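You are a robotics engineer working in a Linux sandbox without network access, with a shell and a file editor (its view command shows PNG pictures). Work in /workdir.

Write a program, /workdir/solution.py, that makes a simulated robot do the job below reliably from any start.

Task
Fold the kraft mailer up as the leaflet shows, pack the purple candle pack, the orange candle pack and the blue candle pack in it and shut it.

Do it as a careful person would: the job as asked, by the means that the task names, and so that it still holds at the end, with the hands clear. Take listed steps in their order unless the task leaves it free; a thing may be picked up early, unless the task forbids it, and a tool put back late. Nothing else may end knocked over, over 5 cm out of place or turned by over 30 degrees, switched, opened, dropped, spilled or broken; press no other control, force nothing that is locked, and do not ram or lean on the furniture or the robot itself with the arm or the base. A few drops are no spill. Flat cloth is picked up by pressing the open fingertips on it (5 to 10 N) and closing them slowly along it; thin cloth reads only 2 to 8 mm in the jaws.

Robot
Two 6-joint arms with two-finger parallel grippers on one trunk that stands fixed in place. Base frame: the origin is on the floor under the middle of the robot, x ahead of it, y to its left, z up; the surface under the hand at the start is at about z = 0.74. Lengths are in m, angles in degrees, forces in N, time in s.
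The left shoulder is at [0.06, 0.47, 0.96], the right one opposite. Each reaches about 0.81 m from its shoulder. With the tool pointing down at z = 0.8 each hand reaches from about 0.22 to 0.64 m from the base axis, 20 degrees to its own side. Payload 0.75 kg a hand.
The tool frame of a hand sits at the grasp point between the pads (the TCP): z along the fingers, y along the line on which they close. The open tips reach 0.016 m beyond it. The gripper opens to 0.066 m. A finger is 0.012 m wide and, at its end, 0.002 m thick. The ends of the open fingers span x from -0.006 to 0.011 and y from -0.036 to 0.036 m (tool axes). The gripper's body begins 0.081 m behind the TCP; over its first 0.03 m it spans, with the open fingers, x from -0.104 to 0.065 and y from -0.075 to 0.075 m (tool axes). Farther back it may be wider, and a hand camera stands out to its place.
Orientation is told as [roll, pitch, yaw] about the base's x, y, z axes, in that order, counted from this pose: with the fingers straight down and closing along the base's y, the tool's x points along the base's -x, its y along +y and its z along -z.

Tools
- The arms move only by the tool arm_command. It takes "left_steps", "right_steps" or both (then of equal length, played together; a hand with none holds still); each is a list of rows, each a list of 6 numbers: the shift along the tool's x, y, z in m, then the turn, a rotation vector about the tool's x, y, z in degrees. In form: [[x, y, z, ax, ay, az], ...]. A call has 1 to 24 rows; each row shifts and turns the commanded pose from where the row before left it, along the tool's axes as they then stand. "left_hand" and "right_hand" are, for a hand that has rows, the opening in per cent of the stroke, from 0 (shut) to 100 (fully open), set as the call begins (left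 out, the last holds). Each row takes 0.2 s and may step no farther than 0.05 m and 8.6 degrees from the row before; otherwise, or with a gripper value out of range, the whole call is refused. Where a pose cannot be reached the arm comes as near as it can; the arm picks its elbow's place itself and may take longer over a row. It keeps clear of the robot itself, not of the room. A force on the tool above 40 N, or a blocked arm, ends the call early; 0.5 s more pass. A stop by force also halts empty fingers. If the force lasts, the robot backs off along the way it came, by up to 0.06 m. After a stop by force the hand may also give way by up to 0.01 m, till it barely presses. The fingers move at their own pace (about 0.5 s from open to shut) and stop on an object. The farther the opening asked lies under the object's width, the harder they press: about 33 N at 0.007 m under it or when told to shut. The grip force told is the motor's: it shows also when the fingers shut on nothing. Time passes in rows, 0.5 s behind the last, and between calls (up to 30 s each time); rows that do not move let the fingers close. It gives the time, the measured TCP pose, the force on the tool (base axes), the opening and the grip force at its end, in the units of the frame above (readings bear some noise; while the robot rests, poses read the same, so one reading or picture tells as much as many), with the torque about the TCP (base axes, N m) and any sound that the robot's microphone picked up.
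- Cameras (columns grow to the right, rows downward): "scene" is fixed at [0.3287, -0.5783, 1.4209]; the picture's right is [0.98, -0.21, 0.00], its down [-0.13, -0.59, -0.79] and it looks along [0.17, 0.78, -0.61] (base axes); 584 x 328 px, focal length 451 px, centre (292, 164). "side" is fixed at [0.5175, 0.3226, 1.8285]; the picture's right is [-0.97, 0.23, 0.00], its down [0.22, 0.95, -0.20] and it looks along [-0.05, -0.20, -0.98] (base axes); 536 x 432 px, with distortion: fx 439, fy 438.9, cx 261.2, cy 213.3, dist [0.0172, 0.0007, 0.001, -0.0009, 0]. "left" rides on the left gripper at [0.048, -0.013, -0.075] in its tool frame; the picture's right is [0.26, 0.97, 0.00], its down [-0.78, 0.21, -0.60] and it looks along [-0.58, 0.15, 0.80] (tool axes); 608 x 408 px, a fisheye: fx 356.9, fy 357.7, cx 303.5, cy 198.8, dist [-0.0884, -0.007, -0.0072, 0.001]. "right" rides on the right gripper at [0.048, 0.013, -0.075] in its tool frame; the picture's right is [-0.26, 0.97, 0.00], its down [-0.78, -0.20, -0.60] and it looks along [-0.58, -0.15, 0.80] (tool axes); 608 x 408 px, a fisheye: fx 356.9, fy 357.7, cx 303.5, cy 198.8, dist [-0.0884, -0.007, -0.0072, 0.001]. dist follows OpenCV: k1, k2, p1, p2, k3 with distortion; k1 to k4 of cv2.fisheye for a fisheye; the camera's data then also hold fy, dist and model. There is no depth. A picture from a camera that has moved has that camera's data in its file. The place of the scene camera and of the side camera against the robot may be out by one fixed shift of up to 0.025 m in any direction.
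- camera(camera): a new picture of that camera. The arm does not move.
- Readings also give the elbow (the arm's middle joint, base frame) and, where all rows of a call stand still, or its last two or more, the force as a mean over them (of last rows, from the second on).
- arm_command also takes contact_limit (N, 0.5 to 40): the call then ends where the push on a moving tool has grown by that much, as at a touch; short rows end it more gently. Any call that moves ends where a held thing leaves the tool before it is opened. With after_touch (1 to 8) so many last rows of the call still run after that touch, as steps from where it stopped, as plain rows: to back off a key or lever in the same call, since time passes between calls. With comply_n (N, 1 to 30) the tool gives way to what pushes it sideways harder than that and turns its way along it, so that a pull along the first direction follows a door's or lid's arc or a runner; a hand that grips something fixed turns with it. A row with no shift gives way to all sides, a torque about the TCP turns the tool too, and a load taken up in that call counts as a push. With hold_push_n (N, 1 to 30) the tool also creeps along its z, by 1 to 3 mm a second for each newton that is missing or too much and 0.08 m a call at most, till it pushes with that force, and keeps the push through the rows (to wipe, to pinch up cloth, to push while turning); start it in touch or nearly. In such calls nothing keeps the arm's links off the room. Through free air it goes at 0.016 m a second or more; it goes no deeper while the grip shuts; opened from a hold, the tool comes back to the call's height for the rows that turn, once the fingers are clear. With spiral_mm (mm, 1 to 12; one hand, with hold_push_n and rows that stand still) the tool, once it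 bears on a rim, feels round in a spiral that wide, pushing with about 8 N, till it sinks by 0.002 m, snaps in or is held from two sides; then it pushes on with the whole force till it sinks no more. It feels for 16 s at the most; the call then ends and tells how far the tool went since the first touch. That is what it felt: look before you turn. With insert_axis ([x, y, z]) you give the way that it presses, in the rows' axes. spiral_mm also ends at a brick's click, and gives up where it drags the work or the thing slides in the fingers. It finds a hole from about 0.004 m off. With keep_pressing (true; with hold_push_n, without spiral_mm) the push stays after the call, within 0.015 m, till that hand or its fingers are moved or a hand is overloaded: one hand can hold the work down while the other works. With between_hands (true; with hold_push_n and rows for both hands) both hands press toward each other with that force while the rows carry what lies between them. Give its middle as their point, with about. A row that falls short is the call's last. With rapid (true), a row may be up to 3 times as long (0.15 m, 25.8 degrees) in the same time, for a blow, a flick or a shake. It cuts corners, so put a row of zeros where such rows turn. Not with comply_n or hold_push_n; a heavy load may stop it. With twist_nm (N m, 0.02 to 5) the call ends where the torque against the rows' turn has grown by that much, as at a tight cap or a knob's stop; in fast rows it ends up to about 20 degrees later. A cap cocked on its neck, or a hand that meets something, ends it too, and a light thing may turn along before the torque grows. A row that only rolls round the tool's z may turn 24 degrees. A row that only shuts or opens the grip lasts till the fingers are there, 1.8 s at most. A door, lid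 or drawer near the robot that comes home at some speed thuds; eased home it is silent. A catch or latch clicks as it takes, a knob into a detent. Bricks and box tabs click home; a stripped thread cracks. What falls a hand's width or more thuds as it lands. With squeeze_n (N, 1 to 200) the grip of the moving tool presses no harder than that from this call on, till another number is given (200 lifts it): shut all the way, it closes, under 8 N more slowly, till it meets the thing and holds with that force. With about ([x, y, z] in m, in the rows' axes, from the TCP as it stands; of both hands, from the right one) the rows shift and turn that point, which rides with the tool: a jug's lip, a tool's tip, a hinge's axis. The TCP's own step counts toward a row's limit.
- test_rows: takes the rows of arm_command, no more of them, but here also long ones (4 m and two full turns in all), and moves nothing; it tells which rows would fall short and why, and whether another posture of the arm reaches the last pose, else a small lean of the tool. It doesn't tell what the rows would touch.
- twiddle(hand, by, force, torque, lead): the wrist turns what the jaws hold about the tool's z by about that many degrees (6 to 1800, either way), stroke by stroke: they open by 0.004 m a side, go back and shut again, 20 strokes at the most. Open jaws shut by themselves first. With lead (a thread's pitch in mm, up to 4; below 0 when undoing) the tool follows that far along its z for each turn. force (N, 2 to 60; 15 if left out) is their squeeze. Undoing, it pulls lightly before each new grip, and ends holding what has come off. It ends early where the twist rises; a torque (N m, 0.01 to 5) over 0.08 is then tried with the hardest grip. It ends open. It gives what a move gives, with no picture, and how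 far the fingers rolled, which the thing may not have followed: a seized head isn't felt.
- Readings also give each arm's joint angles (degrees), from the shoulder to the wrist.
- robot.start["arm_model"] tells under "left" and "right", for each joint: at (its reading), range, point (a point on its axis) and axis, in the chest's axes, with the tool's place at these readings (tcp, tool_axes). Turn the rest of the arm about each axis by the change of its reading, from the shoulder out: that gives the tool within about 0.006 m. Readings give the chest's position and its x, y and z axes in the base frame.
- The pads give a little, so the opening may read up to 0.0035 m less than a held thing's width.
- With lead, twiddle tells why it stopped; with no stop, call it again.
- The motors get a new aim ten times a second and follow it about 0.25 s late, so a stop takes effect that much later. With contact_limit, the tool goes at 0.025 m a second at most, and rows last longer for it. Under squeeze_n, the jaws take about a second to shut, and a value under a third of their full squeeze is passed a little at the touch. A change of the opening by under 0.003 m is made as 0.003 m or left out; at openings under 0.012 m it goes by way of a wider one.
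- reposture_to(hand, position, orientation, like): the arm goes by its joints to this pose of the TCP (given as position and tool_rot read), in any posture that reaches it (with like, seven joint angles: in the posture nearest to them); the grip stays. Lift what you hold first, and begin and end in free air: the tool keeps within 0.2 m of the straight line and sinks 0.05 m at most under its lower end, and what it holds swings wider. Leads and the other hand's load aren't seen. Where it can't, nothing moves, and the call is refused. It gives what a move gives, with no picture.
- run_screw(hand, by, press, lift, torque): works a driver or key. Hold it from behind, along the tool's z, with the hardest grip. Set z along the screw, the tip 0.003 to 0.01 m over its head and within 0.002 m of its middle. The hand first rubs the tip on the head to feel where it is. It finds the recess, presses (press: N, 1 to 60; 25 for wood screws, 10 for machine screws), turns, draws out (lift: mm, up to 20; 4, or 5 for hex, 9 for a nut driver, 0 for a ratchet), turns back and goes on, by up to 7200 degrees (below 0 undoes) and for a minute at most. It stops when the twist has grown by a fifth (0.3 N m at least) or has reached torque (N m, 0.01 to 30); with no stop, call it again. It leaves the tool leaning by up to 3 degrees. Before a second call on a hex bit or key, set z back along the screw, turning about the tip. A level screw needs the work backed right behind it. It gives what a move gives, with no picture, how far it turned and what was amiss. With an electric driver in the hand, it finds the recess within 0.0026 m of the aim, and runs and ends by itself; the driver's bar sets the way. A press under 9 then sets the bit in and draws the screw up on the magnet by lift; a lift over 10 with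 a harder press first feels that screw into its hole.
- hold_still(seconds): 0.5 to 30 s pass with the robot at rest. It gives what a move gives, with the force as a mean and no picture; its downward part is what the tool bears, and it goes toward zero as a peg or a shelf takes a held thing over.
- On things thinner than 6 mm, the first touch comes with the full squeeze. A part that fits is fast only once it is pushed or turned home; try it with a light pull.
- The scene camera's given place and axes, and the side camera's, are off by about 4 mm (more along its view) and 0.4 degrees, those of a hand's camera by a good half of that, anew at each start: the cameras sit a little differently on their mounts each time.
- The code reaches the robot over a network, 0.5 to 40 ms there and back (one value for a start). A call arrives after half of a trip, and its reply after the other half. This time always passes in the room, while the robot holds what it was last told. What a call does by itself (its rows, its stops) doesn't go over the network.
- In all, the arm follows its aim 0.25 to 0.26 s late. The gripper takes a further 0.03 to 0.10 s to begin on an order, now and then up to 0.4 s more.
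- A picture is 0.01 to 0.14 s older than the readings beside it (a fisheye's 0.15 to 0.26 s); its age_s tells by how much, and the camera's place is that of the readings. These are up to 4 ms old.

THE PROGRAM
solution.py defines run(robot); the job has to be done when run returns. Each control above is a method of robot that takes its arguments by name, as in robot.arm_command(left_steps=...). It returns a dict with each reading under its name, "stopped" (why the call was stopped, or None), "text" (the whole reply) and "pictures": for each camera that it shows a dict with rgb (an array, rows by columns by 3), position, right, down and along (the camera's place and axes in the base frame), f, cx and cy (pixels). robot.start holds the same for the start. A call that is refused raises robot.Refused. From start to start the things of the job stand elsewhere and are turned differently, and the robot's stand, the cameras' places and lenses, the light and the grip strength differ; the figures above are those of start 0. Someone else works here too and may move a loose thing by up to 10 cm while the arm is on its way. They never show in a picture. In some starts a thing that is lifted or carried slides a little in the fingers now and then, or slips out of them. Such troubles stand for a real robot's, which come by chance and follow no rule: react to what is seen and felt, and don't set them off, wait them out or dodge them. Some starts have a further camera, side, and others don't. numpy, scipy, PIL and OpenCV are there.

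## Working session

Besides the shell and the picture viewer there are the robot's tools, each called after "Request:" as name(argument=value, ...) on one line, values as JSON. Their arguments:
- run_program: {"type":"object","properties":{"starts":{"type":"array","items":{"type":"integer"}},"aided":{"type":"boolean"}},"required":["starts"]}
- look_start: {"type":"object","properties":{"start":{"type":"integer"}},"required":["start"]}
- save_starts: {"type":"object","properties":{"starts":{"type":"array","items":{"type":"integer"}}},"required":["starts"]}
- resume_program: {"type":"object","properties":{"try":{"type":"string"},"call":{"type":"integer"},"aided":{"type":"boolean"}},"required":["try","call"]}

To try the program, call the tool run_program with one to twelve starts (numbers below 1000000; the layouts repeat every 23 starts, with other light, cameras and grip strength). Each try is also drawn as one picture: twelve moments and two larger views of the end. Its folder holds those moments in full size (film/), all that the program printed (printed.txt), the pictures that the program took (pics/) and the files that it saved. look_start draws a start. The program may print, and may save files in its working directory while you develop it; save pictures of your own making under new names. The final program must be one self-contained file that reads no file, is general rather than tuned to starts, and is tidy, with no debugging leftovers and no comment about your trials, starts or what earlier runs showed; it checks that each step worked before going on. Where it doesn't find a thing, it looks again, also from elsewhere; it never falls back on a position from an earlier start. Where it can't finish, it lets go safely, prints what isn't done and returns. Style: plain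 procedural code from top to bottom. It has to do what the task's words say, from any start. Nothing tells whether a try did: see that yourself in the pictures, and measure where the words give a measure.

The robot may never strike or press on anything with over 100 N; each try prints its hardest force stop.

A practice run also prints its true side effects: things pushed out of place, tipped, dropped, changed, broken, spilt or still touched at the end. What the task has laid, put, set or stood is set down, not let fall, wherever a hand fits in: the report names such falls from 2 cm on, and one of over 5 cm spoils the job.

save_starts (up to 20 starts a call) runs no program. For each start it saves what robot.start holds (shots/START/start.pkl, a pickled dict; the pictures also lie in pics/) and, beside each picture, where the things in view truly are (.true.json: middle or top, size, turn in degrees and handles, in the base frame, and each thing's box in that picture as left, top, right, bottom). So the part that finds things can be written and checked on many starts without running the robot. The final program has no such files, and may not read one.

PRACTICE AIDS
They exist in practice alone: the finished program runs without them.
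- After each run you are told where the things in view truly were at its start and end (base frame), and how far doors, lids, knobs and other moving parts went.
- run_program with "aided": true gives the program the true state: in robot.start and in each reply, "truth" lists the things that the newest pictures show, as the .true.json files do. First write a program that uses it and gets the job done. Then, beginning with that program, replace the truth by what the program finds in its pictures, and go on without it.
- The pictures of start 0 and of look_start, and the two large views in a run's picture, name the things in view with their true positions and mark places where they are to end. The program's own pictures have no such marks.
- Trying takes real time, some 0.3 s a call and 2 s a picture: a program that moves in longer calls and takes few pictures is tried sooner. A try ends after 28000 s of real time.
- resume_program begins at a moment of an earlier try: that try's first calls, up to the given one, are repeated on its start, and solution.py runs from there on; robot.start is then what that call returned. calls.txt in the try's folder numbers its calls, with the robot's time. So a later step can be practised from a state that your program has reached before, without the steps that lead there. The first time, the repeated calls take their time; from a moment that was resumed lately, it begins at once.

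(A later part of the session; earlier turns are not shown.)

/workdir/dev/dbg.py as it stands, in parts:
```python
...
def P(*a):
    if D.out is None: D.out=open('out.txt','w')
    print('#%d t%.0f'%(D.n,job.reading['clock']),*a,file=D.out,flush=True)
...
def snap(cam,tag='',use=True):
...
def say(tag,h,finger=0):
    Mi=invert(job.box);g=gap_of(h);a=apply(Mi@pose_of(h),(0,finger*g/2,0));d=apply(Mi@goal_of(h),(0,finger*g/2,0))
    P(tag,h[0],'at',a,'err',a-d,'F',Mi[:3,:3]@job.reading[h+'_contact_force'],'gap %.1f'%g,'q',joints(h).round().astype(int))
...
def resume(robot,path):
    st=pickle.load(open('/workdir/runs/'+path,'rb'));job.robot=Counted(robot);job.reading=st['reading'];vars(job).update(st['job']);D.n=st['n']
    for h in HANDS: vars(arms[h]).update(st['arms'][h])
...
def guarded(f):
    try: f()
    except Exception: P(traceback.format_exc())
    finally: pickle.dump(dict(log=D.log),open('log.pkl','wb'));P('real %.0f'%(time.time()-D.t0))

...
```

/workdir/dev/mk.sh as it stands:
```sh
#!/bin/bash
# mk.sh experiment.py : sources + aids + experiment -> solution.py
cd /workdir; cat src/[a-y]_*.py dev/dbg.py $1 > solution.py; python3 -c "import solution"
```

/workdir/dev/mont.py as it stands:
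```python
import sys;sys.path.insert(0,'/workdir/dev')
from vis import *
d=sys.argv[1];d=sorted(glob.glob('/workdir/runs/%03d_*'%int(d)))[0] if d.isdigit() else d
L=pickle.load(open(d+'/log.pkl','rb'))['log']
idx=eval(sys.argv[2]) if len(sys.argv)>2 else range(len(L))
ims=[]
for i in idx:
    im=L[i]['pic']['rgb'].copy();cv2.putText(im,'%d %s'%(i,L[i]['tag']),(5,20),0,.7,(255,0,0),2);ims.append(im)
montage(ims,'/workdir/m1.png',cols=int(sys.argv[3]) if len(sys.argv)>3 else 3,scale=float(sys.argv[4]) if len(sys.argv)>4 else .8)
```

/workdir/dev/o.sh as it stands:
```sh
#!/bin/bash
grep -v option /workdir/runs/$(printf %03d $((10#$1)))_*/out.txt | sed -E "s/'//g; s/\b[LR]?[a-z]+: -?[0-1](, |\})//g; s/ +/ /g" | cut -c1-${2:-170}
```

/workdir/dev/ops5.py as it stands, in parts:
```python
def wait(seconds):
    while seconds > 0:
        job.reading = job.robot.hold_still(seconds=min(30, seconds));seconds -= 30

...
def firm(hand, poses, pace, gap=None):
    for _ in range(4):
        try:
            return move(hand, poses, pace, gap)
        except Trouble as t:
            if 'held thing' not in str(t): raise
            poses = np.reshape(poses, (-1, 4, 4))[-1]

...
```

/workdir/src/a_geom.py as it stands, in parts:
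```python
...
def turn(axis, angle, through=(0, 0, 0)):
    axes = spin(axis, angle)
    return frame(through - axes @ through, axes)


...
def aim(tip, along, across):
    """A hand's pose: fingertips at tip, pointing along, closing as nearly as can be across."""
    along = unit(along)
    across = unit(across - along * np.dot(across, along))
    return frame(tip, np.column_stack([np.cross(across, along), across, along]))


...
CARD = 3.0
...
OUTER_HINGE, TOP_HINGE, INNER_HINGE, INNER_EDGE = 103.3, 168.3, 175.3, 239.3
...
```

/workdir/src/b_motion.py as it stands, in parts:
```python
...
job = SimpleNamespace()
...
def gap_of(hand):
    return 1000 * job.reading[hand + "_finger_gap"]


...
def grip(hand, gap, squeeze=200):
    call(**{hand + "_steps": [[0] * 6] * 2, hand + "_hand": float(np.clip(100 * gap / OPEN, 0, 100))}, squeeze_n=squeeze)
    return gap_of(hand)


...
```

```bash
cd /workdir && dev/o.sh 46 170 | sed -E 's/ q \[.*//'
```

```text
#88 t130 pin r at [ 86.5 -71.1 7.2] err [-1.5 -1.1 1.7] F [ 1.3 -0.5 27.7] gap 0.0
#96 t140 down l at [-155.7 -77.2 -1.3] err [ 0.2 0.8 -0.3] F [-0.6 0.1 7.4] gap 19.8
#97 t142 in l at [-148.7 -80.6 -1.1] err [-4.2 -2.6 0.2] F [-15.8 1.8 3.1] gap 21.1
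#98 t145 arc l at [-131.3 -81. 37. ] err [-1.6 -3. -1.1] F [-8.2 4.3 -0.4] gap 20.1
#99 t145 [0] arc left ([0.388, 0.249, 0.742], -101.0, 0) {Lfrea: 50, Rbaea: -10, Lbaea: -13, ba: 85}
#102 t148 [1] raised left ([0.388, 0.249, 0.742], -101.0, 0) {Lfrea: 22, Rbaea: -10, Lwi: 13, ba: 85, 
#104 t150 [2] side ([0.385, 0.244, 0.742], -101.0, 0) {Lfrea: 22, Rbaea: -10, Rwi: 2, Lwi: 13, ba: 85, 
#108 t159 flap gap 4.0
#113 t168 [3] swung left ([0.396, 0.243, 0.741], -100.0, 0) {Lfrea: 52, Lbaea: -13, Lwi: 13, fr: 51, ba: 84, 
#113 t168 swung l at [-118.4 -52.7 47.9] err [-0.7 1.5 3.6] F [-0.3 -4.5 5. ] gap 2.0
#117 t172 [4] free side ([0.398, 0.241, 0.741], -99.0, 0) {Lfrea: 27, fr: 26, Rbaea: -10, ba: 83, 
#117 t172 MARK front
#120 t178 pin r at [109.5 29.9 6.6] err [-0.5 -0.1 1.1] F [ 5. -1.1 24. ] gap 0.0
#122 t186 at l at [ 22.8 -115.4 21.8] err [ 0.8 -2.1 1.9] F [-3.2 -6.1 1.9] gap 0.0
#123 t190 down l at [ 23.5 -10. 35.7] err [ 1.5 -0.9 0.7] F [-0.9 -6.5 8. ] gap 0.0
#124 t190 [5] down side ([0.408, 0.242, 0.741], -102.0, 0) {Rbaea: -10, fr: 136, ba: 82, 
#125 t191 extra l at [23.3 -8.8 32.7] err [ 1.3 0.2 -2.2] F [ 0.1 -5.9 10.7] gap 0.0
#126 t191 [6] extra side ([0.408, 0.242, 0.741], -102.0, 0) {Rbaea: -10, fr: 139, Rfrea: -5, ba: 82, Lfrea: -4}
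#128 t203 [7] held side ([0.408, 0.242, 0.741], -102.0, 0) {Rbaea: -10, fr: 140, Rfrea: -8, ba: 82, Lfrea: -9}
#131 t208 [8] released side ([0.408, 0.242, 0.742], -102.0, 0) {Rbaea: -10, fr: 83, ba: 82, 
#131 t208 MARK walls
#135 t214 pin r at [84.5 -0.9 6.7] err [-0.5 -0.9 1.3] F [ 2.2 -0.8 26.2] gap 0.0
#140 t227 ear l at [-73.2 26.5 23.5] err [2.7 0.2 3.1] F [ 0. -7.4 3.2] gap 0.0
#141 t227 [9] ear left ([0.406, 0.24, 0.741], -103.0, 0) {Lbaea: -13, Rbaea: -10, ba: 76, Lwi: 13, fr: 83}
#143 t236 [10] held left ([0.406, 0.24, 0.741], -103.0, 0) {Lbaea: -13, Rbaea: -10, ba: 76, Lwi: 13, fr: 83}
#146 t239 [11] ear free left ([0.406, 0.24, 0.741], -103.0, 0) {Rbaea: -10, Lbaea: -13, Lwi: 13, ba: 76, fr: 83}
#151 t249 nudge l at [-87.2 55.7 49. ] err [0.8 0.5 2.3] F [-1.3 13.2 -5.8] gap 0.0
#152 t249 [12] nudged side ([0.406, 0.24, 0.741], -103.0, 0) {Lbaea: -6, Lwi: 14, Rbaea: -10, ba: 95, fr: 83, 
#155 t252 [13] free side ([0.406, 0.24, 0.741], -103.0, 0) {Lwi: 14, Rbaea: -10, Lbaea: -9, ba: 88, fr: 83, 
#158 t260 ear l at [-73.5 -29.9 20.4] err [ 1.9 -3.3 0.5] F [-3.3 6.3 -6.3] gap 0.0
#159 t260 [14] ear left ([0.406, 0.24, 0.741], -103.0, 0) {Lfrea: 138, Rbaea: -10, fr: 78, Lbaea: -9, ba: 88, 
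#161 t269 [15] held left ([0.406, 0.24, 0.741], -103.0, 0) {Lfrea: 140, Rbaea: -10, fr: 77, Lbaea: -9, ba: 88, 
#164 t272 [16] ear free left ([0.406, 0.24, 0.741], -103.0, 0) {Rbaea: -10, Lfrea: 83, ba: 88, Lbaea: -9, fr: 77}
#169 t282 nudge l at [-88.7 -58.8 45.7] err [-0.7 -3.2 -1. ] F [-0.1 -3.4 -5.8] gap 0.0
#170 t282 [17] nudged side ([0.406, 0.24, 0.741], -103.0, 0) {Lfrea: 83, Rbaea: -10, fr: 85, ba: 88, 
#173 t284 [18] free side ([0.406, 0.24, 0.741], -103.0, 0) {Rbaea: -10, Lfrea: 83, ba: 88, fr: 84, 
#173 t284 MARK ears
#181 t294 down l at [-245.3 -0.5 -1.3] err [ 1. -0.5 -0.3] F [ 3.1 -7.3 6.5] gap 0.0
#182 t296 in l at [-234.6 -0.9 -1.1] err [-0.3 -0.9 -0.1] F [-16.3 7.5 -5.4] gap 0.0
#183 t300 arc l at [-206.2 -4.4 43.2] err [ 4.3 -4.4 -6.1] F [-7.5 6.4 -3.8] gap 0.0
#184 t300 [19] arc left ([0.406, 0.24, 0.741], -103.0, 0) {Lin: 24, Rbaea: -10, Lto: 22, Lou: 5, ba: 88, fr: 84, 
#187 t302 [20] raised left ([0.406, 0.24, 0.741], -103.0, 0) {Rbaea: -10, Lin: 8, ba: 88, fr: 84, Lto: 7}
#187 t302 MARK raised
#190 t309 camera toward [-0. -1. -0.3]
#194 t313 low l at [-252.1 -26.1 4.2] err [-0.1 -0.1 0.2] F [-4.3 6. -4.9] gap 0.0
#195 t314 under l at [-232.8 -25.8 7.3] err [-4.8 0.2 3.3] F [-8. 4.8 -5.4] gap 0.0
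#196 t314 [21] under left ([0.406, 0.24, 0.741], -103.0, 0) {Lin: 9, Rbaea: -10, Lto: 7, ba: 88, fr: 84, 
#197 t316 carry (35, 13, 14) l at [-190.1 -25.7 87.9] err [-2.8 0.3 1.2] F [-5.5 4.7 -5.3] gap 0.0
#198 t316 [22] carry left ([0.406, 0.24, 0.741], -103.0, 0) {Lin: 21, Rbaea: -10, Lto: 20, ba: 85, fr: 84, Lou: 26, 
#199 t317 carry (47, 18, 18) l at [-163.5 -27.5 104.4] err [-4. 0.7 2.2] F [-5.9 6.5 -3.4] gap 21.8
#200 t317 [23] carry left ([0.406, 0.24, 0.741], -103.0, 0) {Lin: 24, Rbaea: -10, Lto: 23, Lou: 38, ba: 82, fr: 84, Lfrea: 83}
#201 t318 carry (60, 24, 22) l at [-130.2 -29.6 109.9] err [-3.2 0.9 1.7] F [-5.1 6.3 -4.7] gap 43.9
#202 t318 [24] carry left ([0.406, 0.24, 0.741], -103.0, 0) {Lin: 23, Lto: 23, Rbaea: -10, Lfrea: 83, Lou: 56, ba: 77, fr: 84, Lwi: 14, 
#203 t320 carry (86, 43, 41) l at [-69.2 -30.6 83.3] err [-2.7 1.6 2.8] F [-4. 0.2 4.9] gap 62.0
#204 t320 [25] carry left ([0.406, 0.24, 0.742], -103.0, 0) {Lto: 63, Lin: 24, Lfrea: 86, Lou: 76, Rbaea: -10, fr: 82, Lbaea: -19, ba: 71}
#204 t320 MARK carried
#205 t321 straddle (45, 27) l at [-108.1 -17.9 31.1] err [-3.5 2.4 3.1] F [-3.5 0.2 5.4] gap 59.4
#206 t321 [26] straddle left ([0.406, 0.24, 0.742], -103.0, 0) {Lfrea: 87, Lto: 76, Lin: 23, Lou: 79, Rbaea: -10, Lbaea: -19, fr: 82, ba: 70}
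#207 t325 straddle (0, 30) l at [-103.6 -26.1 32.2] err [ 0.5 -0.1 2.2] F [-2.6 -6.5 3.2] gap 43.6
#208 t325 [27] straddle left ([0.407, 0.24, 0.742], -103.0, 0) {Lfrea: 89, Lin: 51, Lto: 87, Lou: 88, Rbaea: -10, fr: 83, ba: 65, Lbaea: -18}
#209 t326 straddle (0, 28) l at [-104.4 -24.8 31.1] err [0.6 1.2 3.1] F [0. 0.8 4.7] gap 30.4
#210 t326 [28] straddle left ([0.407, 0.24, 0.742], -103.0, 0) {Lfrea: 89, Lin: 66, Lou: 89, Lto: 86, Rbaea: -10, fr: 83, Lbaea: -16, ba: 65}
#211 t328 straddle (0, 25) l at [-103. -23.4 30.9] err [2.9 2.6 5.9] F [1.1 0.9 9. ] gap 18.2
#212 t328 [29] straddle left ([0.408, 0.24, 0.742], -103.0, 0) {Lfrea: 89, Lin: 77, Lou: 89, Lto: 88, Rbaea: -10, fr: 84, Lbaea: -13, ba: 63}
#212 t328 MARK straddled
#213 t328 shut l at [-102.9 -23. 30.8] err [5.8 3. 5.8] F [2.9 3.4 6.7] gap 16.8
#214 t328 [30] shut left ([0.408, 0.24, 0.742], -104.0, 0) {Lfrea: 89, Lin: 83, Lou: 89, Lto: 84, Rbaea: -10, fr: 84, Lbaea: -13, ba: 63}
#214 t328 MARK shut
#216 t330 [31] opened left ([0.408, 0.24, 0.742], -104.0, 0) {Lfrea: 89, Lou: 88, Lin: 69, Lto: 78, Rbaea: -10, fr: 84, Lbaea: -12, ba: 63}
#217 t330 [32] opened side ([0.408, 0.24, 0.742], -104.0, 0) {Lfrea: 89, Lou: 88, Lin: 69, Lto: 78, Rbaea: -10, fr: 84, Lbaea: -12, ba: 63}
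#217 t330 real 356
```

```bash
cd /workdir && python3 dev/mont.py 46 "[21,27,29,30]" 2 1.4
```

```text
(no output)
```

View /workdir/m1.png

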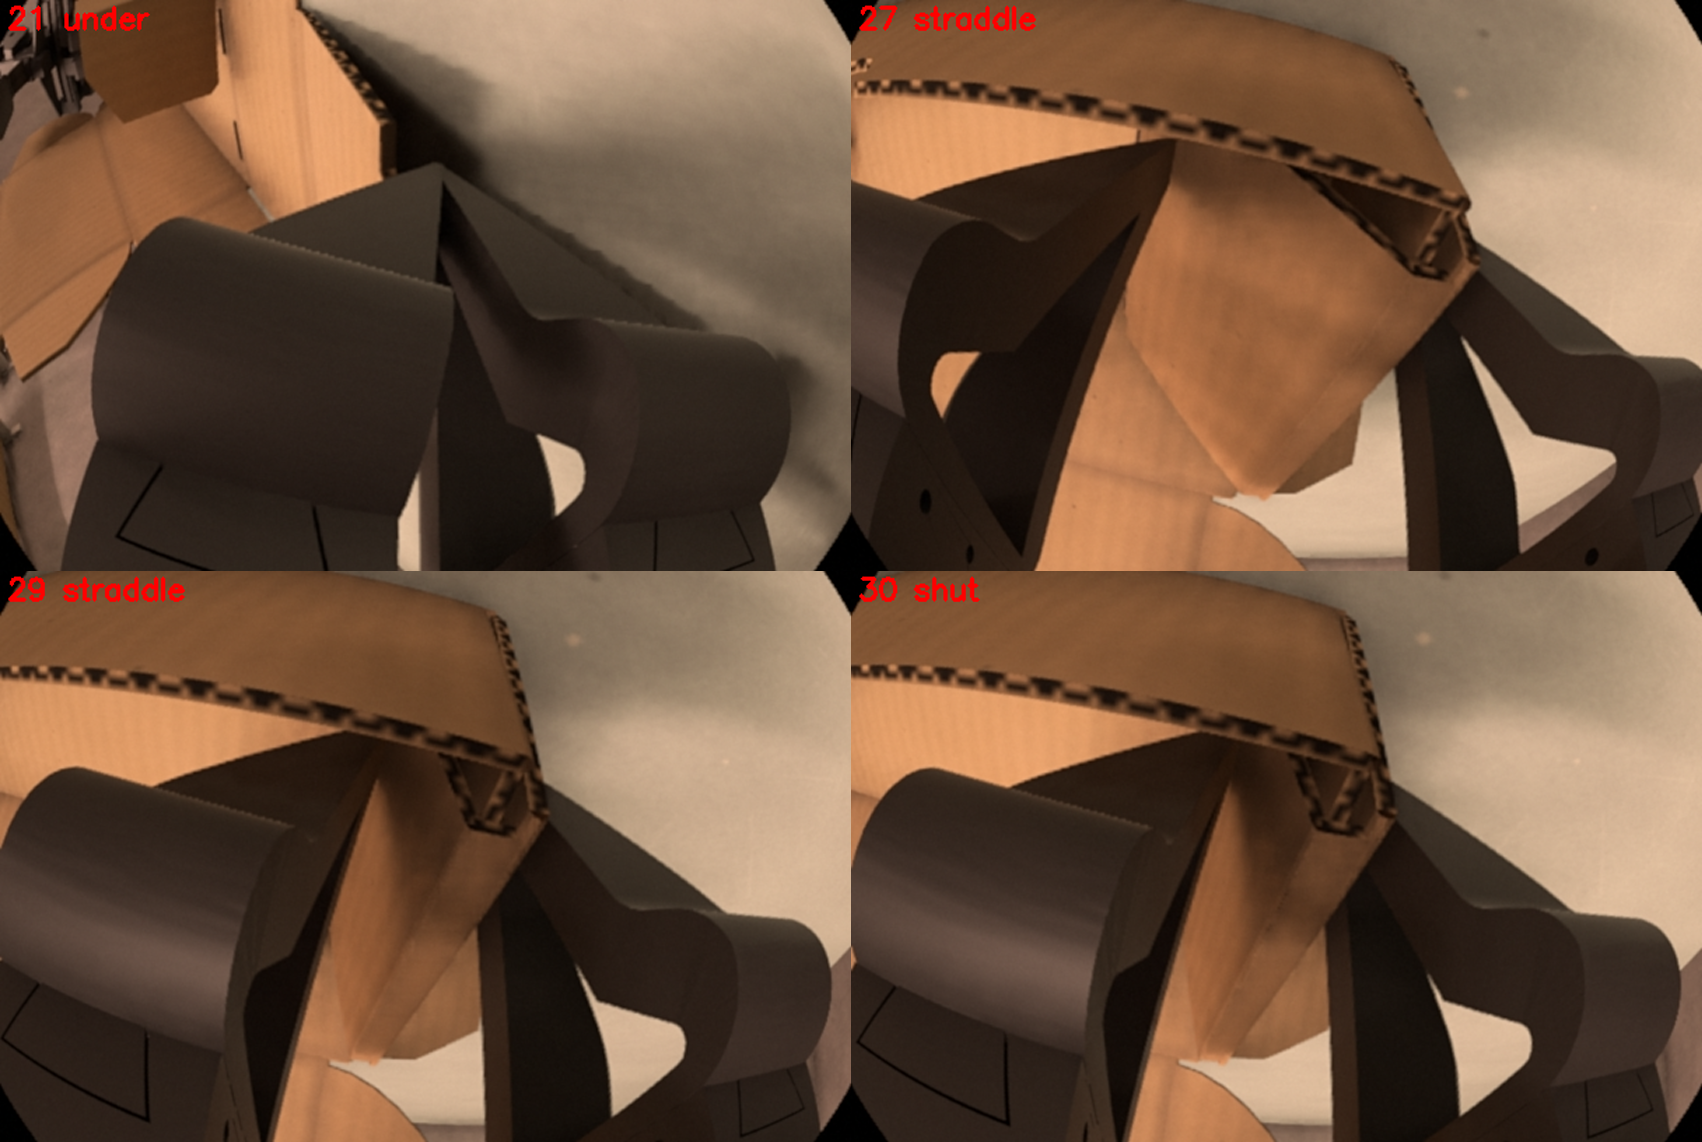

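```bash
cd /workdir && cat > dev/e14.py <<'EOF'

def run(robot):
    resume(robot,'046_start3/mark_shut.pkl');guarded(go)
def go():
    def at(y,z,lean,gap):
        pose=aim((-OUTER_HINGE-CARD/2+gap/2,y,z),-Z,-X)
        return job.box@turn(X,lean,pose[:3,3])@pose
    for y,z,lean in((-10,30,5),(-10,18,5),(-10,8,5)):
        firm('left',at(y,z,lean,28),10,28);say('open','left',1);snap('left','open',False)
        firm('left',at(y,z,lean,14),10,0);say('shut','left',1);P(job.reading['left_gripper_force']);snap('left','shut %d'%z,False)
        wait(3);say('wait','left',1)
        if gap_of('left')<11: break
    firm('left',at(y,z+6,lean,10),10,0);say('up','left',1);snap('left','up',False)
    firm('left',at(y,z,lean,40),10,40);snap('left','open',False)
EOF
dev/mk.sh "dev/ops3.py dev/ops4.py dev/ops5.py dev/e14.py"; python3 dev/dry.py 3 | grep -E "MARK|Trouble|real|pin|shut l"
```

```text
#217 t330 shut l at [-97.8 -10.   30. ] err [0. 0. 0.] F [2.9 3.4 6.7] gap 0.0 q [-21  22 117   1  36  -9]
#223 t335 real 0
```

Request:
resume_program(try="046_start3", call=214, aided=true)

```text
start 3: the program ran to its end; ended at 337 s after 9 calls; force stops 0; side effects: mailer left side is still touched; mailer left inner is still touched; picture: runs/047_start3/film.png
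truly, at the start (base frame, m): kraft mailer middle [0.362, 0.038, 0.741], turned -51.0 degrees; candle pack middle [0.321, -0.263, 0.787], turned -179.0 degrees; kraft mailer inside top [0.365, 0.041, 0.743], turned -51.0 degrees; candle pack middle [0.322, -0.327, 0.787], turned -179.0 degrees; candle pack middle [0.324, -0.391, 0.787], turned -179.0 degrees; kraft mailer front wall middle [0.295, -0.016, 0.741], turned to 0.0 degrees (shut 90.0, open 0.0); order rack middle [0.322, -0.327, 0.756], turned -179.0 degrees; kraft mailer left front ear middle [0.218, 0.08, 0.741], turned to -0.0 degrees (shut 90.0, open 0.0); kraft mailer right front ear middle [0.374, -0.112, 0.741], turned to -0.0 degrees (shut 90.0, open 0.0); kraft mailer left outer wall middle [0.277, 0.144, 0.741], turned to -0.0 degrees (shut 90.0, open 0.0); red t-shirt middle [0.67, -0.457, 0.767], its own corners (two of the hem, then the upper outer ends) [[0.644, -0.534, 0.745], [0.567, -0.38, 0.745], [0.695, -0.393, 0.745], [0.683, -0.478, 0.745]], the middle of its top edge [0.697, -0.39, 0.746], 19% lying open; kraft mailer right outer wall middle [0.448, -0.067, 0.741], turned to -0.0 degrees (shut 90.0, open 0.0); kraft mailer back wall middle [0.43, 0.093, 0.741], turned to -0.0 degrees (shut 90.0, open 0.0); kraft mailer left wall top middle [0.254, 0.171, 0.741], turned to -0.0 degrees (shut 90.0, open 0.0); plastic tray middle [0.65, -0.47, 0.758], turned -90.0 degrees; kraft mailer left back ear middle [0.35, 0.188, 0.741], turned to 0.0 degrees (shut 90.0, open 0.0)
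truly, at the end (base frame, m): kraft mailer middle [0.422, 0.228, 0.742], turned -106.0 degrees; candle pack middle [0.321, -0.263, 0.787], turned -179.0 degrees; kraft mailer inside top [0.426, 0.227, 0.743], turned -106.0 degrees; candle pack middle [0.322, -0.327, 0.787], turned -179.0 degrees; candle pack middle [0.324, -0.391, 0.787], turned -179.0 degrees; kraft mailer left front ear middle [0.417, 0.334, 0.776], turned to 88.7 degrees (shut 90.0, open 0.0); kraft mailer left inner wall middle [0.444, 0.303, 0.789], turned to 80.9 degrees (shut 90.0, open 0.0); kraft mailer left wall top middle [0.451, 0.329, 0.809], turned to 54.8 degrees (shut 90.0, open 0.0); kraft mailer left outer wall middle [0.451, 0.329, 0.774], turned to 86.0 degrees (shut 90.0, open 0.0); kraft mailer right outer wall middle [0.385, 0.097, 0.742], turned to 0.4 degrees (shut 90.0, open 0.0); kraft mailer right front ear middle [0.332, 0.125, 0.772], turned to -0.8 degrees (shut 90.0, open 0.0); kraft mailer right back ear middle [0.457, 0.089, 0.768], turned to -9.3 degrees (shut 90.0, open 0.0); kraft mailer right wall top middle [0.375, 0.063, 0.742], turned to 1.0 degrees (shut 90.0, open 0.0); kraft mailer front wall middle [0.366, 0.244, 0.773], turned to 82.5 degrees (shut 90.0, open 0.0); kraft mailer left back ear middle [0.526, 0.326, 0.767], turned to -11.7 degrees (shut 90.0, open 0.0); kraft mailer back wall middle [0.489, 0.209, 0.771], turned to 62.4 degrees (shut 90.0, open 0.0)
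truly, parts that move: kraft mailer front wall turns from 90 (shut) to 0 (open) degrees: 0 at the start, 0 to 140.2 on the way, 82.5 at the end; kraft mailer left front ear turns from 90 (shut) to 0 (open) degrees: -0 at the start, -9.2 to 138.1 on the way, 88.7 at the end; kraft mailer right front ear turns from 90 (shut) to 0 (open) degrees: -0 at the start, -7.9 to 1.2 on the way, -0.8 at the end; kraft mailer left outer wall turns from 90 (shut) to 0 (open) degrees: -0 at the start, -0 to 90 on the way, 86 at the end; kraft mailer right outer wall turns from 90 (shut) to 0 (open) degrees: -0 at the start, -0 to 1.8 on the way, 0.4 at the end; kraft mailer back wall turns from 90 (shut) to 0 (open) degrees: -0 at the start, -0 to 95 on the way, 62.4 at the end; kraft mailer left wall top turns from 90 (shut) to 0 (open) degrees: -0 at the start, -0 to 81.9 on the way, 54.8 at the end; kraft mailer left back ear turns from 90 (shut) to 0 (open) degrees: 0 at the start, -24.5 to 0 on the way, -11.7 at the end
```

```bash
cd /workdir && dev/o.sh 47 170 | sed -E 's/ q \[.*//'
```

```text
#215 t330 open l at [-101.1 -5.2 40.2] err [ 3.8 4.8 10.2] F [-3.7 -8.5 1.8] gap 28.1
#216 t330 [0] open left ([0.419, 0.233, 0.745], -108.0, 2) {Lfrea: 89, Lin: 87, Lto: 65, Lou: 89, Rou: 2, Rbaea: -7, fr: 83, Lbaea: -14, ba: 62}
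#217 t332 shut l at [-95.8 -4.4 39.6] err [6.3 5.6 9.6] F [ 0.8 2.6 -0.9] gap 8.6
#217 t332 33.0
#218 t332 [1] shut 30 left ([0.419, 0.23, 0.744], -107.0, 2) {Lfrea: 90, Lin: 110, Lto: 70, Lou: 90, Rou: 2, Rbaea: -8, fr: 82, Lbaea: -15, ba: 62}
#219 t335 wait l at [-95.6 -5. 39.2] err [6.3 5. 9.2] F [-0.3 1.2 0.3] gap 8.3
#220 t336 up l at [-95.5 -6.6 42.3] err [8.4 3.4 6.3] F [ 2.6 4.7 -9. ] gap 8.3
#221 t336 [2] up left ([0.421, 0.231, 0.746], -105.0, 2) {Lfrea: 90, Lin: 112, Lto: 68, Lou: 90, Rou: 2, Rbaea: -8, fr: 82, Lbaea: -15, ba: 62}
#223 t337 [3] open left ([0.422, 0.228, 0.742], -106.0, 0) {Lfrea: 89, Lin: 81, Lto: 55, Lou: 86, Rbaea: -9, fr: 82, Lbaea: -12, ba: 62}
#223 t337 real 293
```

```bash
cd /workdir && python3 dev/mont.py 47 "[0,1,2,3]" 2 1.2; tail -22 runs/046_start3/calls.txt | cut -c1-260; cat runs/047_start3/calls.txt | tail -10 | cut -c1-260; ls runs/047_start3 runs/047_start3/film
```

```text
196 313.7 s camera
197 316.1 s arm_command
198 316.1 s camera
199 317.0 s arm_command
200 317.0 s camera
201 318.1 s arm_command
202 318.2 s camera
203 320.1 s arm_command
204 320.1 s camera
205 321.4 s arm_command
206 321.4 s camera
207 324.9 s arm_command
208 324.9 s camera
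209 326.2 s arm_command
210 326.2 s camera
211 327.5 s arm_command
212 327.5 s camera
213 328.2 s arm_command
214 328.2 s camera
215 329.8 s arm_command
216 329.8 s camera
217 329.8 s camera
214 328.8 s camera
215 330.4 s arm_command
216 330.4 s camera
217 331.7 s arm_command
218 331.7 s camera
219 335.2 s hold_still
220 335.9 s arm_command
221 335.9 s camera
222 336.9 s arm_command
223 336.9 s camera
runs/047_start3:
calls.txt
film
film.png
log.pkl
out.txt
pics
printed.txt
solution.py

runs/047_start3/film:
00_124s.png
01_142s.png
02_150s.png
03_168s.png
04_178s.png
05_203s.png
06_215s.png
07_240s.png
08_256s.png
09_289s.png
10_308s.png
11_337s.png
```

View /workdir/m1.png

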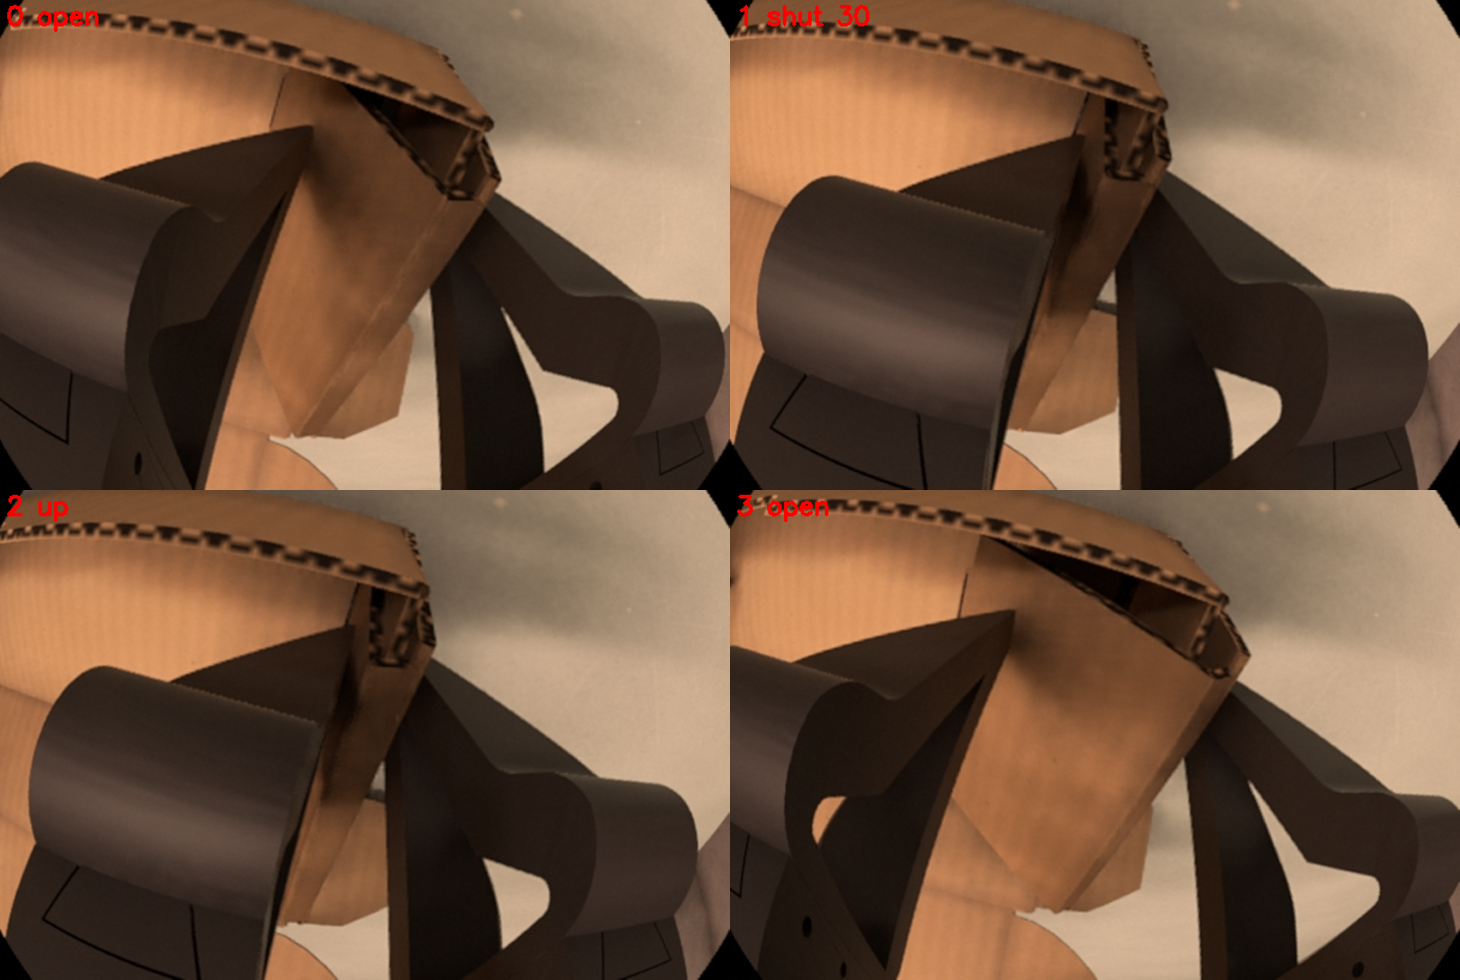

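```bash
cd /workdir && cat > dev/e14.py <<'EOF'

def run(robot):
    resume(robot,'046_start3/mark_shut.pkl');guarded(go)
def go():
    def at(y,z,lean,gap):
        pose=aim((-OUTER_HINGE-CARD/2+gap/2,y,z),-Z,-X)
        return job.box@turn(X,lean,pose[:3,3])@pose
    say('start','left',1);wait(1);say('start','left',1)
    grip('left',28);say('opened','left',1);P(job.reading['text'][:1500])
    y,z,lean=-20,25,10
    firm('left',at(y,z,lean,28),10,28);say('open','left',1);snap('left','open',False)
    firm('left',at(y,z+4,lean,14),10,0);say('shut','left',1);snap('left','shut %d'%z,False)
    for dz in (0,-4,-8,-12):
        firm('left',at(y,z+dz,lean,10),4,0);say('down','left',1);snap('left','down',False)
    P(job.reading['text'][:1500])
    firm('left',at(y,z-4,lean,10),4,0);say('eased','left',1)
    grip('left',40);say('opened','left',1);snap('left','open',False)
EOF
dev/mk.sh "dev/ops3.py dev/ops4.py dev/ops5.py dev/e14.py"; python3 dev/dry.py 3 | grep -E "MARK|Trouble|real|pin|shut l"
```

```text
#219 t332 shut l at [-97.8 -20.   29. ] err [-0. -0.  0.] F [2.9 3.4 6.7] gap 0.0 q [-21  19 124   3  27 -11]
#231 t337 real 0
```

Request:
resume_program(try="046_start3", call=214, aided=true)

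```text
start 3: the program ran to its end; ended at 339 s after 17 calls; force stops 0; side effects: mailer left inner is still touched; picture: runs/048_start3/film.png
truly, at the start (base frame, m): kraft mailer middle [0.362, 0.038, 0.741], turned -51.0 degrees; candle pack middle [0.321, -0.263, 0.787], turned -179.0 degrees; kraft mailer inside top [0.365, 0.041, 0.743], turned -51.0 degrees; candle pack middle [0.322, -0.327, 0.787], turned -179.0 degrees; candle pack middle [0.324, -0.391, 0.787], turned -179.0 degrees; kraft mailer front wall middle [0.295, -0.016, 0.741], turned to 0.0 degrees (shut 90.0, open 0.0); order rack middle [0.322, -0.327, 0.756], turned -179.0 degrees; kraft mailer left front ear middle [0.218, 0.08, 0.741], turned to -0.0 degrees (shut 90.0, open 0.0); kraft mailer right front ear middle [0.374, -0.112, 0.741], turned to -0.0 degrees (shut 90.0, open 0.0); kraft mailer left outer wall middle [0.277, 0.144, 0.741], turned to -0.0 degrees (shut 90.0, open 0.0); red t-shirt middle [0.67, -0.457, 0.767], its own corners (two of the hem, then the upper outer ends) [[0.644, -0.534, 0.745], [0.567, -0.38, 0.745], [0.695, -0.393, 0.745], [0.683, -0.478, 0.745]], the middle of its top edge [0.697, -0.39, 0.746], 19% lying open; kraft mailer right outer wall middle [0.448, -0.067, 0.741], turned to -0.0 degrees (shut 90.0, open 0.0); kraft mailer back wall middle [0.43, 0.093, 0.741], turned to -0.0 degrees (shut 90.0, open 0.0); kraft mailer left wall top middle [0.254, 0.171, 0.741], turned to -0.0 degrees (shut 90.0, open 0.0); plastic tray middle [0.65, -0.47, 0.758], turned -90.0 degrees; kraft mailer left back ear middle [0.35, 0.188, 0.741], turned to 0.0 degrees (shut 90.0, open 0.0)
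truly, at the end (base frame, m): kraft mailer middle [0.417, 0.235, 0.742], turned -104.0 degrees; candle pack middle [0.321, -0.263, 0.787], turned -179.0 degrees; kraft mailer inside top [0.421, 0.234, 0.743], turned -104.0 degrees; candle pack middle [0.322, -0.327, 0.787], turned -179.0 degrees; candle pack middle [0.324, -0.391, 0.787], turned -179.0 degrees; kraft mailer left front ear middle [0.408, 0.34, 0.775], turned to 89.1 degrees (shut 90.0, open 0.0); kraft mailer left inner wall middle [0.437, 0.316, 0.782], turned to 89.6 degrees (shut 90.0, open 0.0); kraft mailer left outer wall middle [0.442, 0.336, 0.774], turned to 88.0 degrees (shut 90.0, open 0.0); kraft mailer left wall top middle [0.442, 0.334, 0.808], turned to 62.1 degrees (shut 90.0, open 0.0); kraft mailer right outer wall middle [0.384, 0.103, 0.742], turned to 0.4 degrees (shut 90.0, open 0.0); kraft mailer right front ear middle [0.33, 0.129, 0.772], turned to -0.8 degrees (shut 90.0, open 0.0); kraft mailer right wall top middle [0.375, 0.068, 0.742], turned to 1.0 degrees (shut 90.0, open 0.0); kraft mailer right back ear middle [0.457, 0.097, 0.767], turned to -9.2 degrees (shut 90.0, open 0.0); kraft mailer front wall middle [0.36, 0.249, 0.773], turned to 82.6 degrees (shut 90.0, open 0.0); kraft mailer left back ear middle [0.518, 0.337, 0.767], turned to -11.2 degrees (shut 90.0, open 0.0); kraft mailer back wall middle [0.484, 0.218, 0.771], turned to 61.4 degrees (shut 90.0, open 0.0)
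truly, parts that move: kraft mailer front wall turns from 90 (shut) to 0 (open) degrees: 0 at the start, 0 to 82.6 on the way, 82.6 at the end; kraft mailer left front ear turns from 90 (shut) to 0 (open) degrees: -0 at the start, -0 to 89.5 on the way, 89.1 at the end; kraft mailer right front ear turns from 90 (shut) to 0 (open) degrees: -0 at the start, -0.8 to -0 on the way, -0.8 at the end; kraft mailer left outer wall turns from 90 (shut) to 0 (open) degrees: -0 at the start, -0 to 90 on the way, 88 at the end; kraft mailer right outer wall turns from 90 (shut) to 0 (open) degrees: -0 at the start, -0 to 1.1 on the way, 0.4 at the end; kraft mailer back wall turns from 90 (shut) to 0 (open) degrees: -0 at the start, -0 to 62.5 on the way, 61.4 at the end; kraft mailer left wall top turns from 90 (shut) to 0 (open) degrees: -0 at the start, -0 to 71.1 on the way, 62.1 at the end; kraft mailer left back ear turns from 90 (shut) to 0 (open) degrees: 0 at the start, -14.7 to 0 on the way, -11.2 at the end
```

```bash
cd /workdir && dev/o.sh 48 200 | sed -E 's/ q \[.*//' | grep -v -E "^(right|chest|truth)"
```

```text
#214 t328 start l at [-102.9 -23. 30.8] err [5.8 3. 5.8] F [2.9 3.4 6.7] gap 16.8
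#215 t330 start l at [-97.5 -22. 31.4] err [7. 4. 6.4] F [ 2.4 2.7 -1.2] gap 8.3
#216 t332 opened l at [-106.7 -22.4 31.6] err [7.8 3.6 6.6] F [ 0.6 -0.7 -1.3] gap 28.4
#216 t332 clock: 331.8
left_position: [0.4, 0.3404, 0.7884]
left_tool_rot: [-0.2, -11.6, -12.4]
left_contact_force: [-0.8, -0.4, -1.3]
left_mean force: [-0.79, -0.37, -0.74]
left_wrist_torque: [-0.05, -0.11, 0.04]
left_finger_gap: 0.0284
left_gripper_force: 0.0
left_joint angles: [21.8, 17.9, 0.0, 126.3, -4.1, 24.4, 12.9]
left_elbow: [0.198, 0.4149, 1.227]
left joints allow a turn about the tools z of: [190.0, -160.0]
#217 t333 open l at [-99.4 -14.3 33.9] err [5.6 5.7 8.9] F [-1.6 -7.7 2.4] gap 28.4
#218 t333 [0] open left ([0.414, 0.233, 0.742], -105.0, 0) {Lfrea: 89, Lin: 88, Lto: 64, Lou: 88, Rbaea: -10, fr: 83, Lbaea: -13, ba: 62}
#219 t334 shut l at [-91.2 -14.3 37.3] err [10.9 5.7 8.3] F [ 3.7 6.8 -6.8] gap 8.6
#220 t334 [1] shut 25 left ([0.414, 0.228, 0.744], -104.0, 1) {Lfrea: 90, Lin: 111, Lou: 90, Lto: 69, Rbaea: -9, fr: 83, ba: 62, Lbaea: -14}
#221 t334 down l at [-93.7 -14. 35.3] err [10.3 6. 10.3] F [2.7 1.3 3.1] gap 8.3
#222 t334 [2] down left ([0.415, 0.23, 0.743], -104.0, 1) {Lfrea: 90, Lin: 110, Lou: 90, Lto: 70, Rbaea: -9, fr: 83, Lbaea: -14, ba: 62}
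#223 t335 down l at [-95.4 -13.3 33.1] err [ 8.6 6.7 12.1] F [0.1 0.3 7. ] gap 8.3
#224 t335 [3] down left ([0.416, 0.231, 0.742], -104.0, 1) {Lfrea: 90, Lin: 110, Lou: 90, Lto: 70, Rbaea: -9, fr: 83, Lbaea: -14, ba: 62}
#225 t336 down l at [-95.5 -12.4 32.7] err [ 8.4 7.6 15.7] F [ 1.7 -5.1 15.6] gap 8.3
#226 t336 [4] down left ([0.417, 0.231, 0.742], -104.0, 0) {Lfrea: 90, Lin: 110, Lou: 90, Lto: 70, Rbaea: -9, fr: 83, Lbaea: -12, ba: 62}
#227 t337 down l at [-95.5 -10.6 32.6] err [ 8.5 9.4 19.6] F [-1.3 -9.5 22.4] gap 8.3
#228 t337 [5] down left ([0.418, 0.23, 0.742], -104.0, 0) {Lfrea: 90, Lin: 109, Lou: 90, Lto: 71, Rbaea: -9, fr: 83, Lbaea: -10, ba: 62}
#228 t337 clock: 336.9
left_position: [0.4114, 0.3366, 0.7893]
left_tool_rot: [-0.1, -11.2, -12.6]
left_contact_force: [-9.0, 3.4, 22.4]
left_wrist_torque: [0.11, 0.28, -0.12]
left_finger_gap: 0.0083
left_gripper_force: 22.6
left_joint angles: [21.7, 19.3, 0.0, 123.3, -3.7, 26.4, 12.2]
left_elbow: [0.2039, 0.4129, 1.224]
left joints allow a turn about the tools z of: [190.0, -160.0]
#229 t338 eased l at [-95.8 -12.4 32.6] err [ 8.2 7.6 11.6] F [ 1.2 0.5 -2.6] gap 8.3
#230 t339 opened l at [-112. -13.1 32.6] err [ 7.9 6.9 11.6] F [ 2.1 2.5 -1.8] gap 40.3
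#231 t339 [6] open left ([0.417, 0.235, 0.742], -104.0, 0) {Lfrea: 89, Lin: 90, Lou: 88, Lto: 62, Rbaea: -9, fr: 83, Lbaea: -11, ba: 61}
#231 t339 real 18
```

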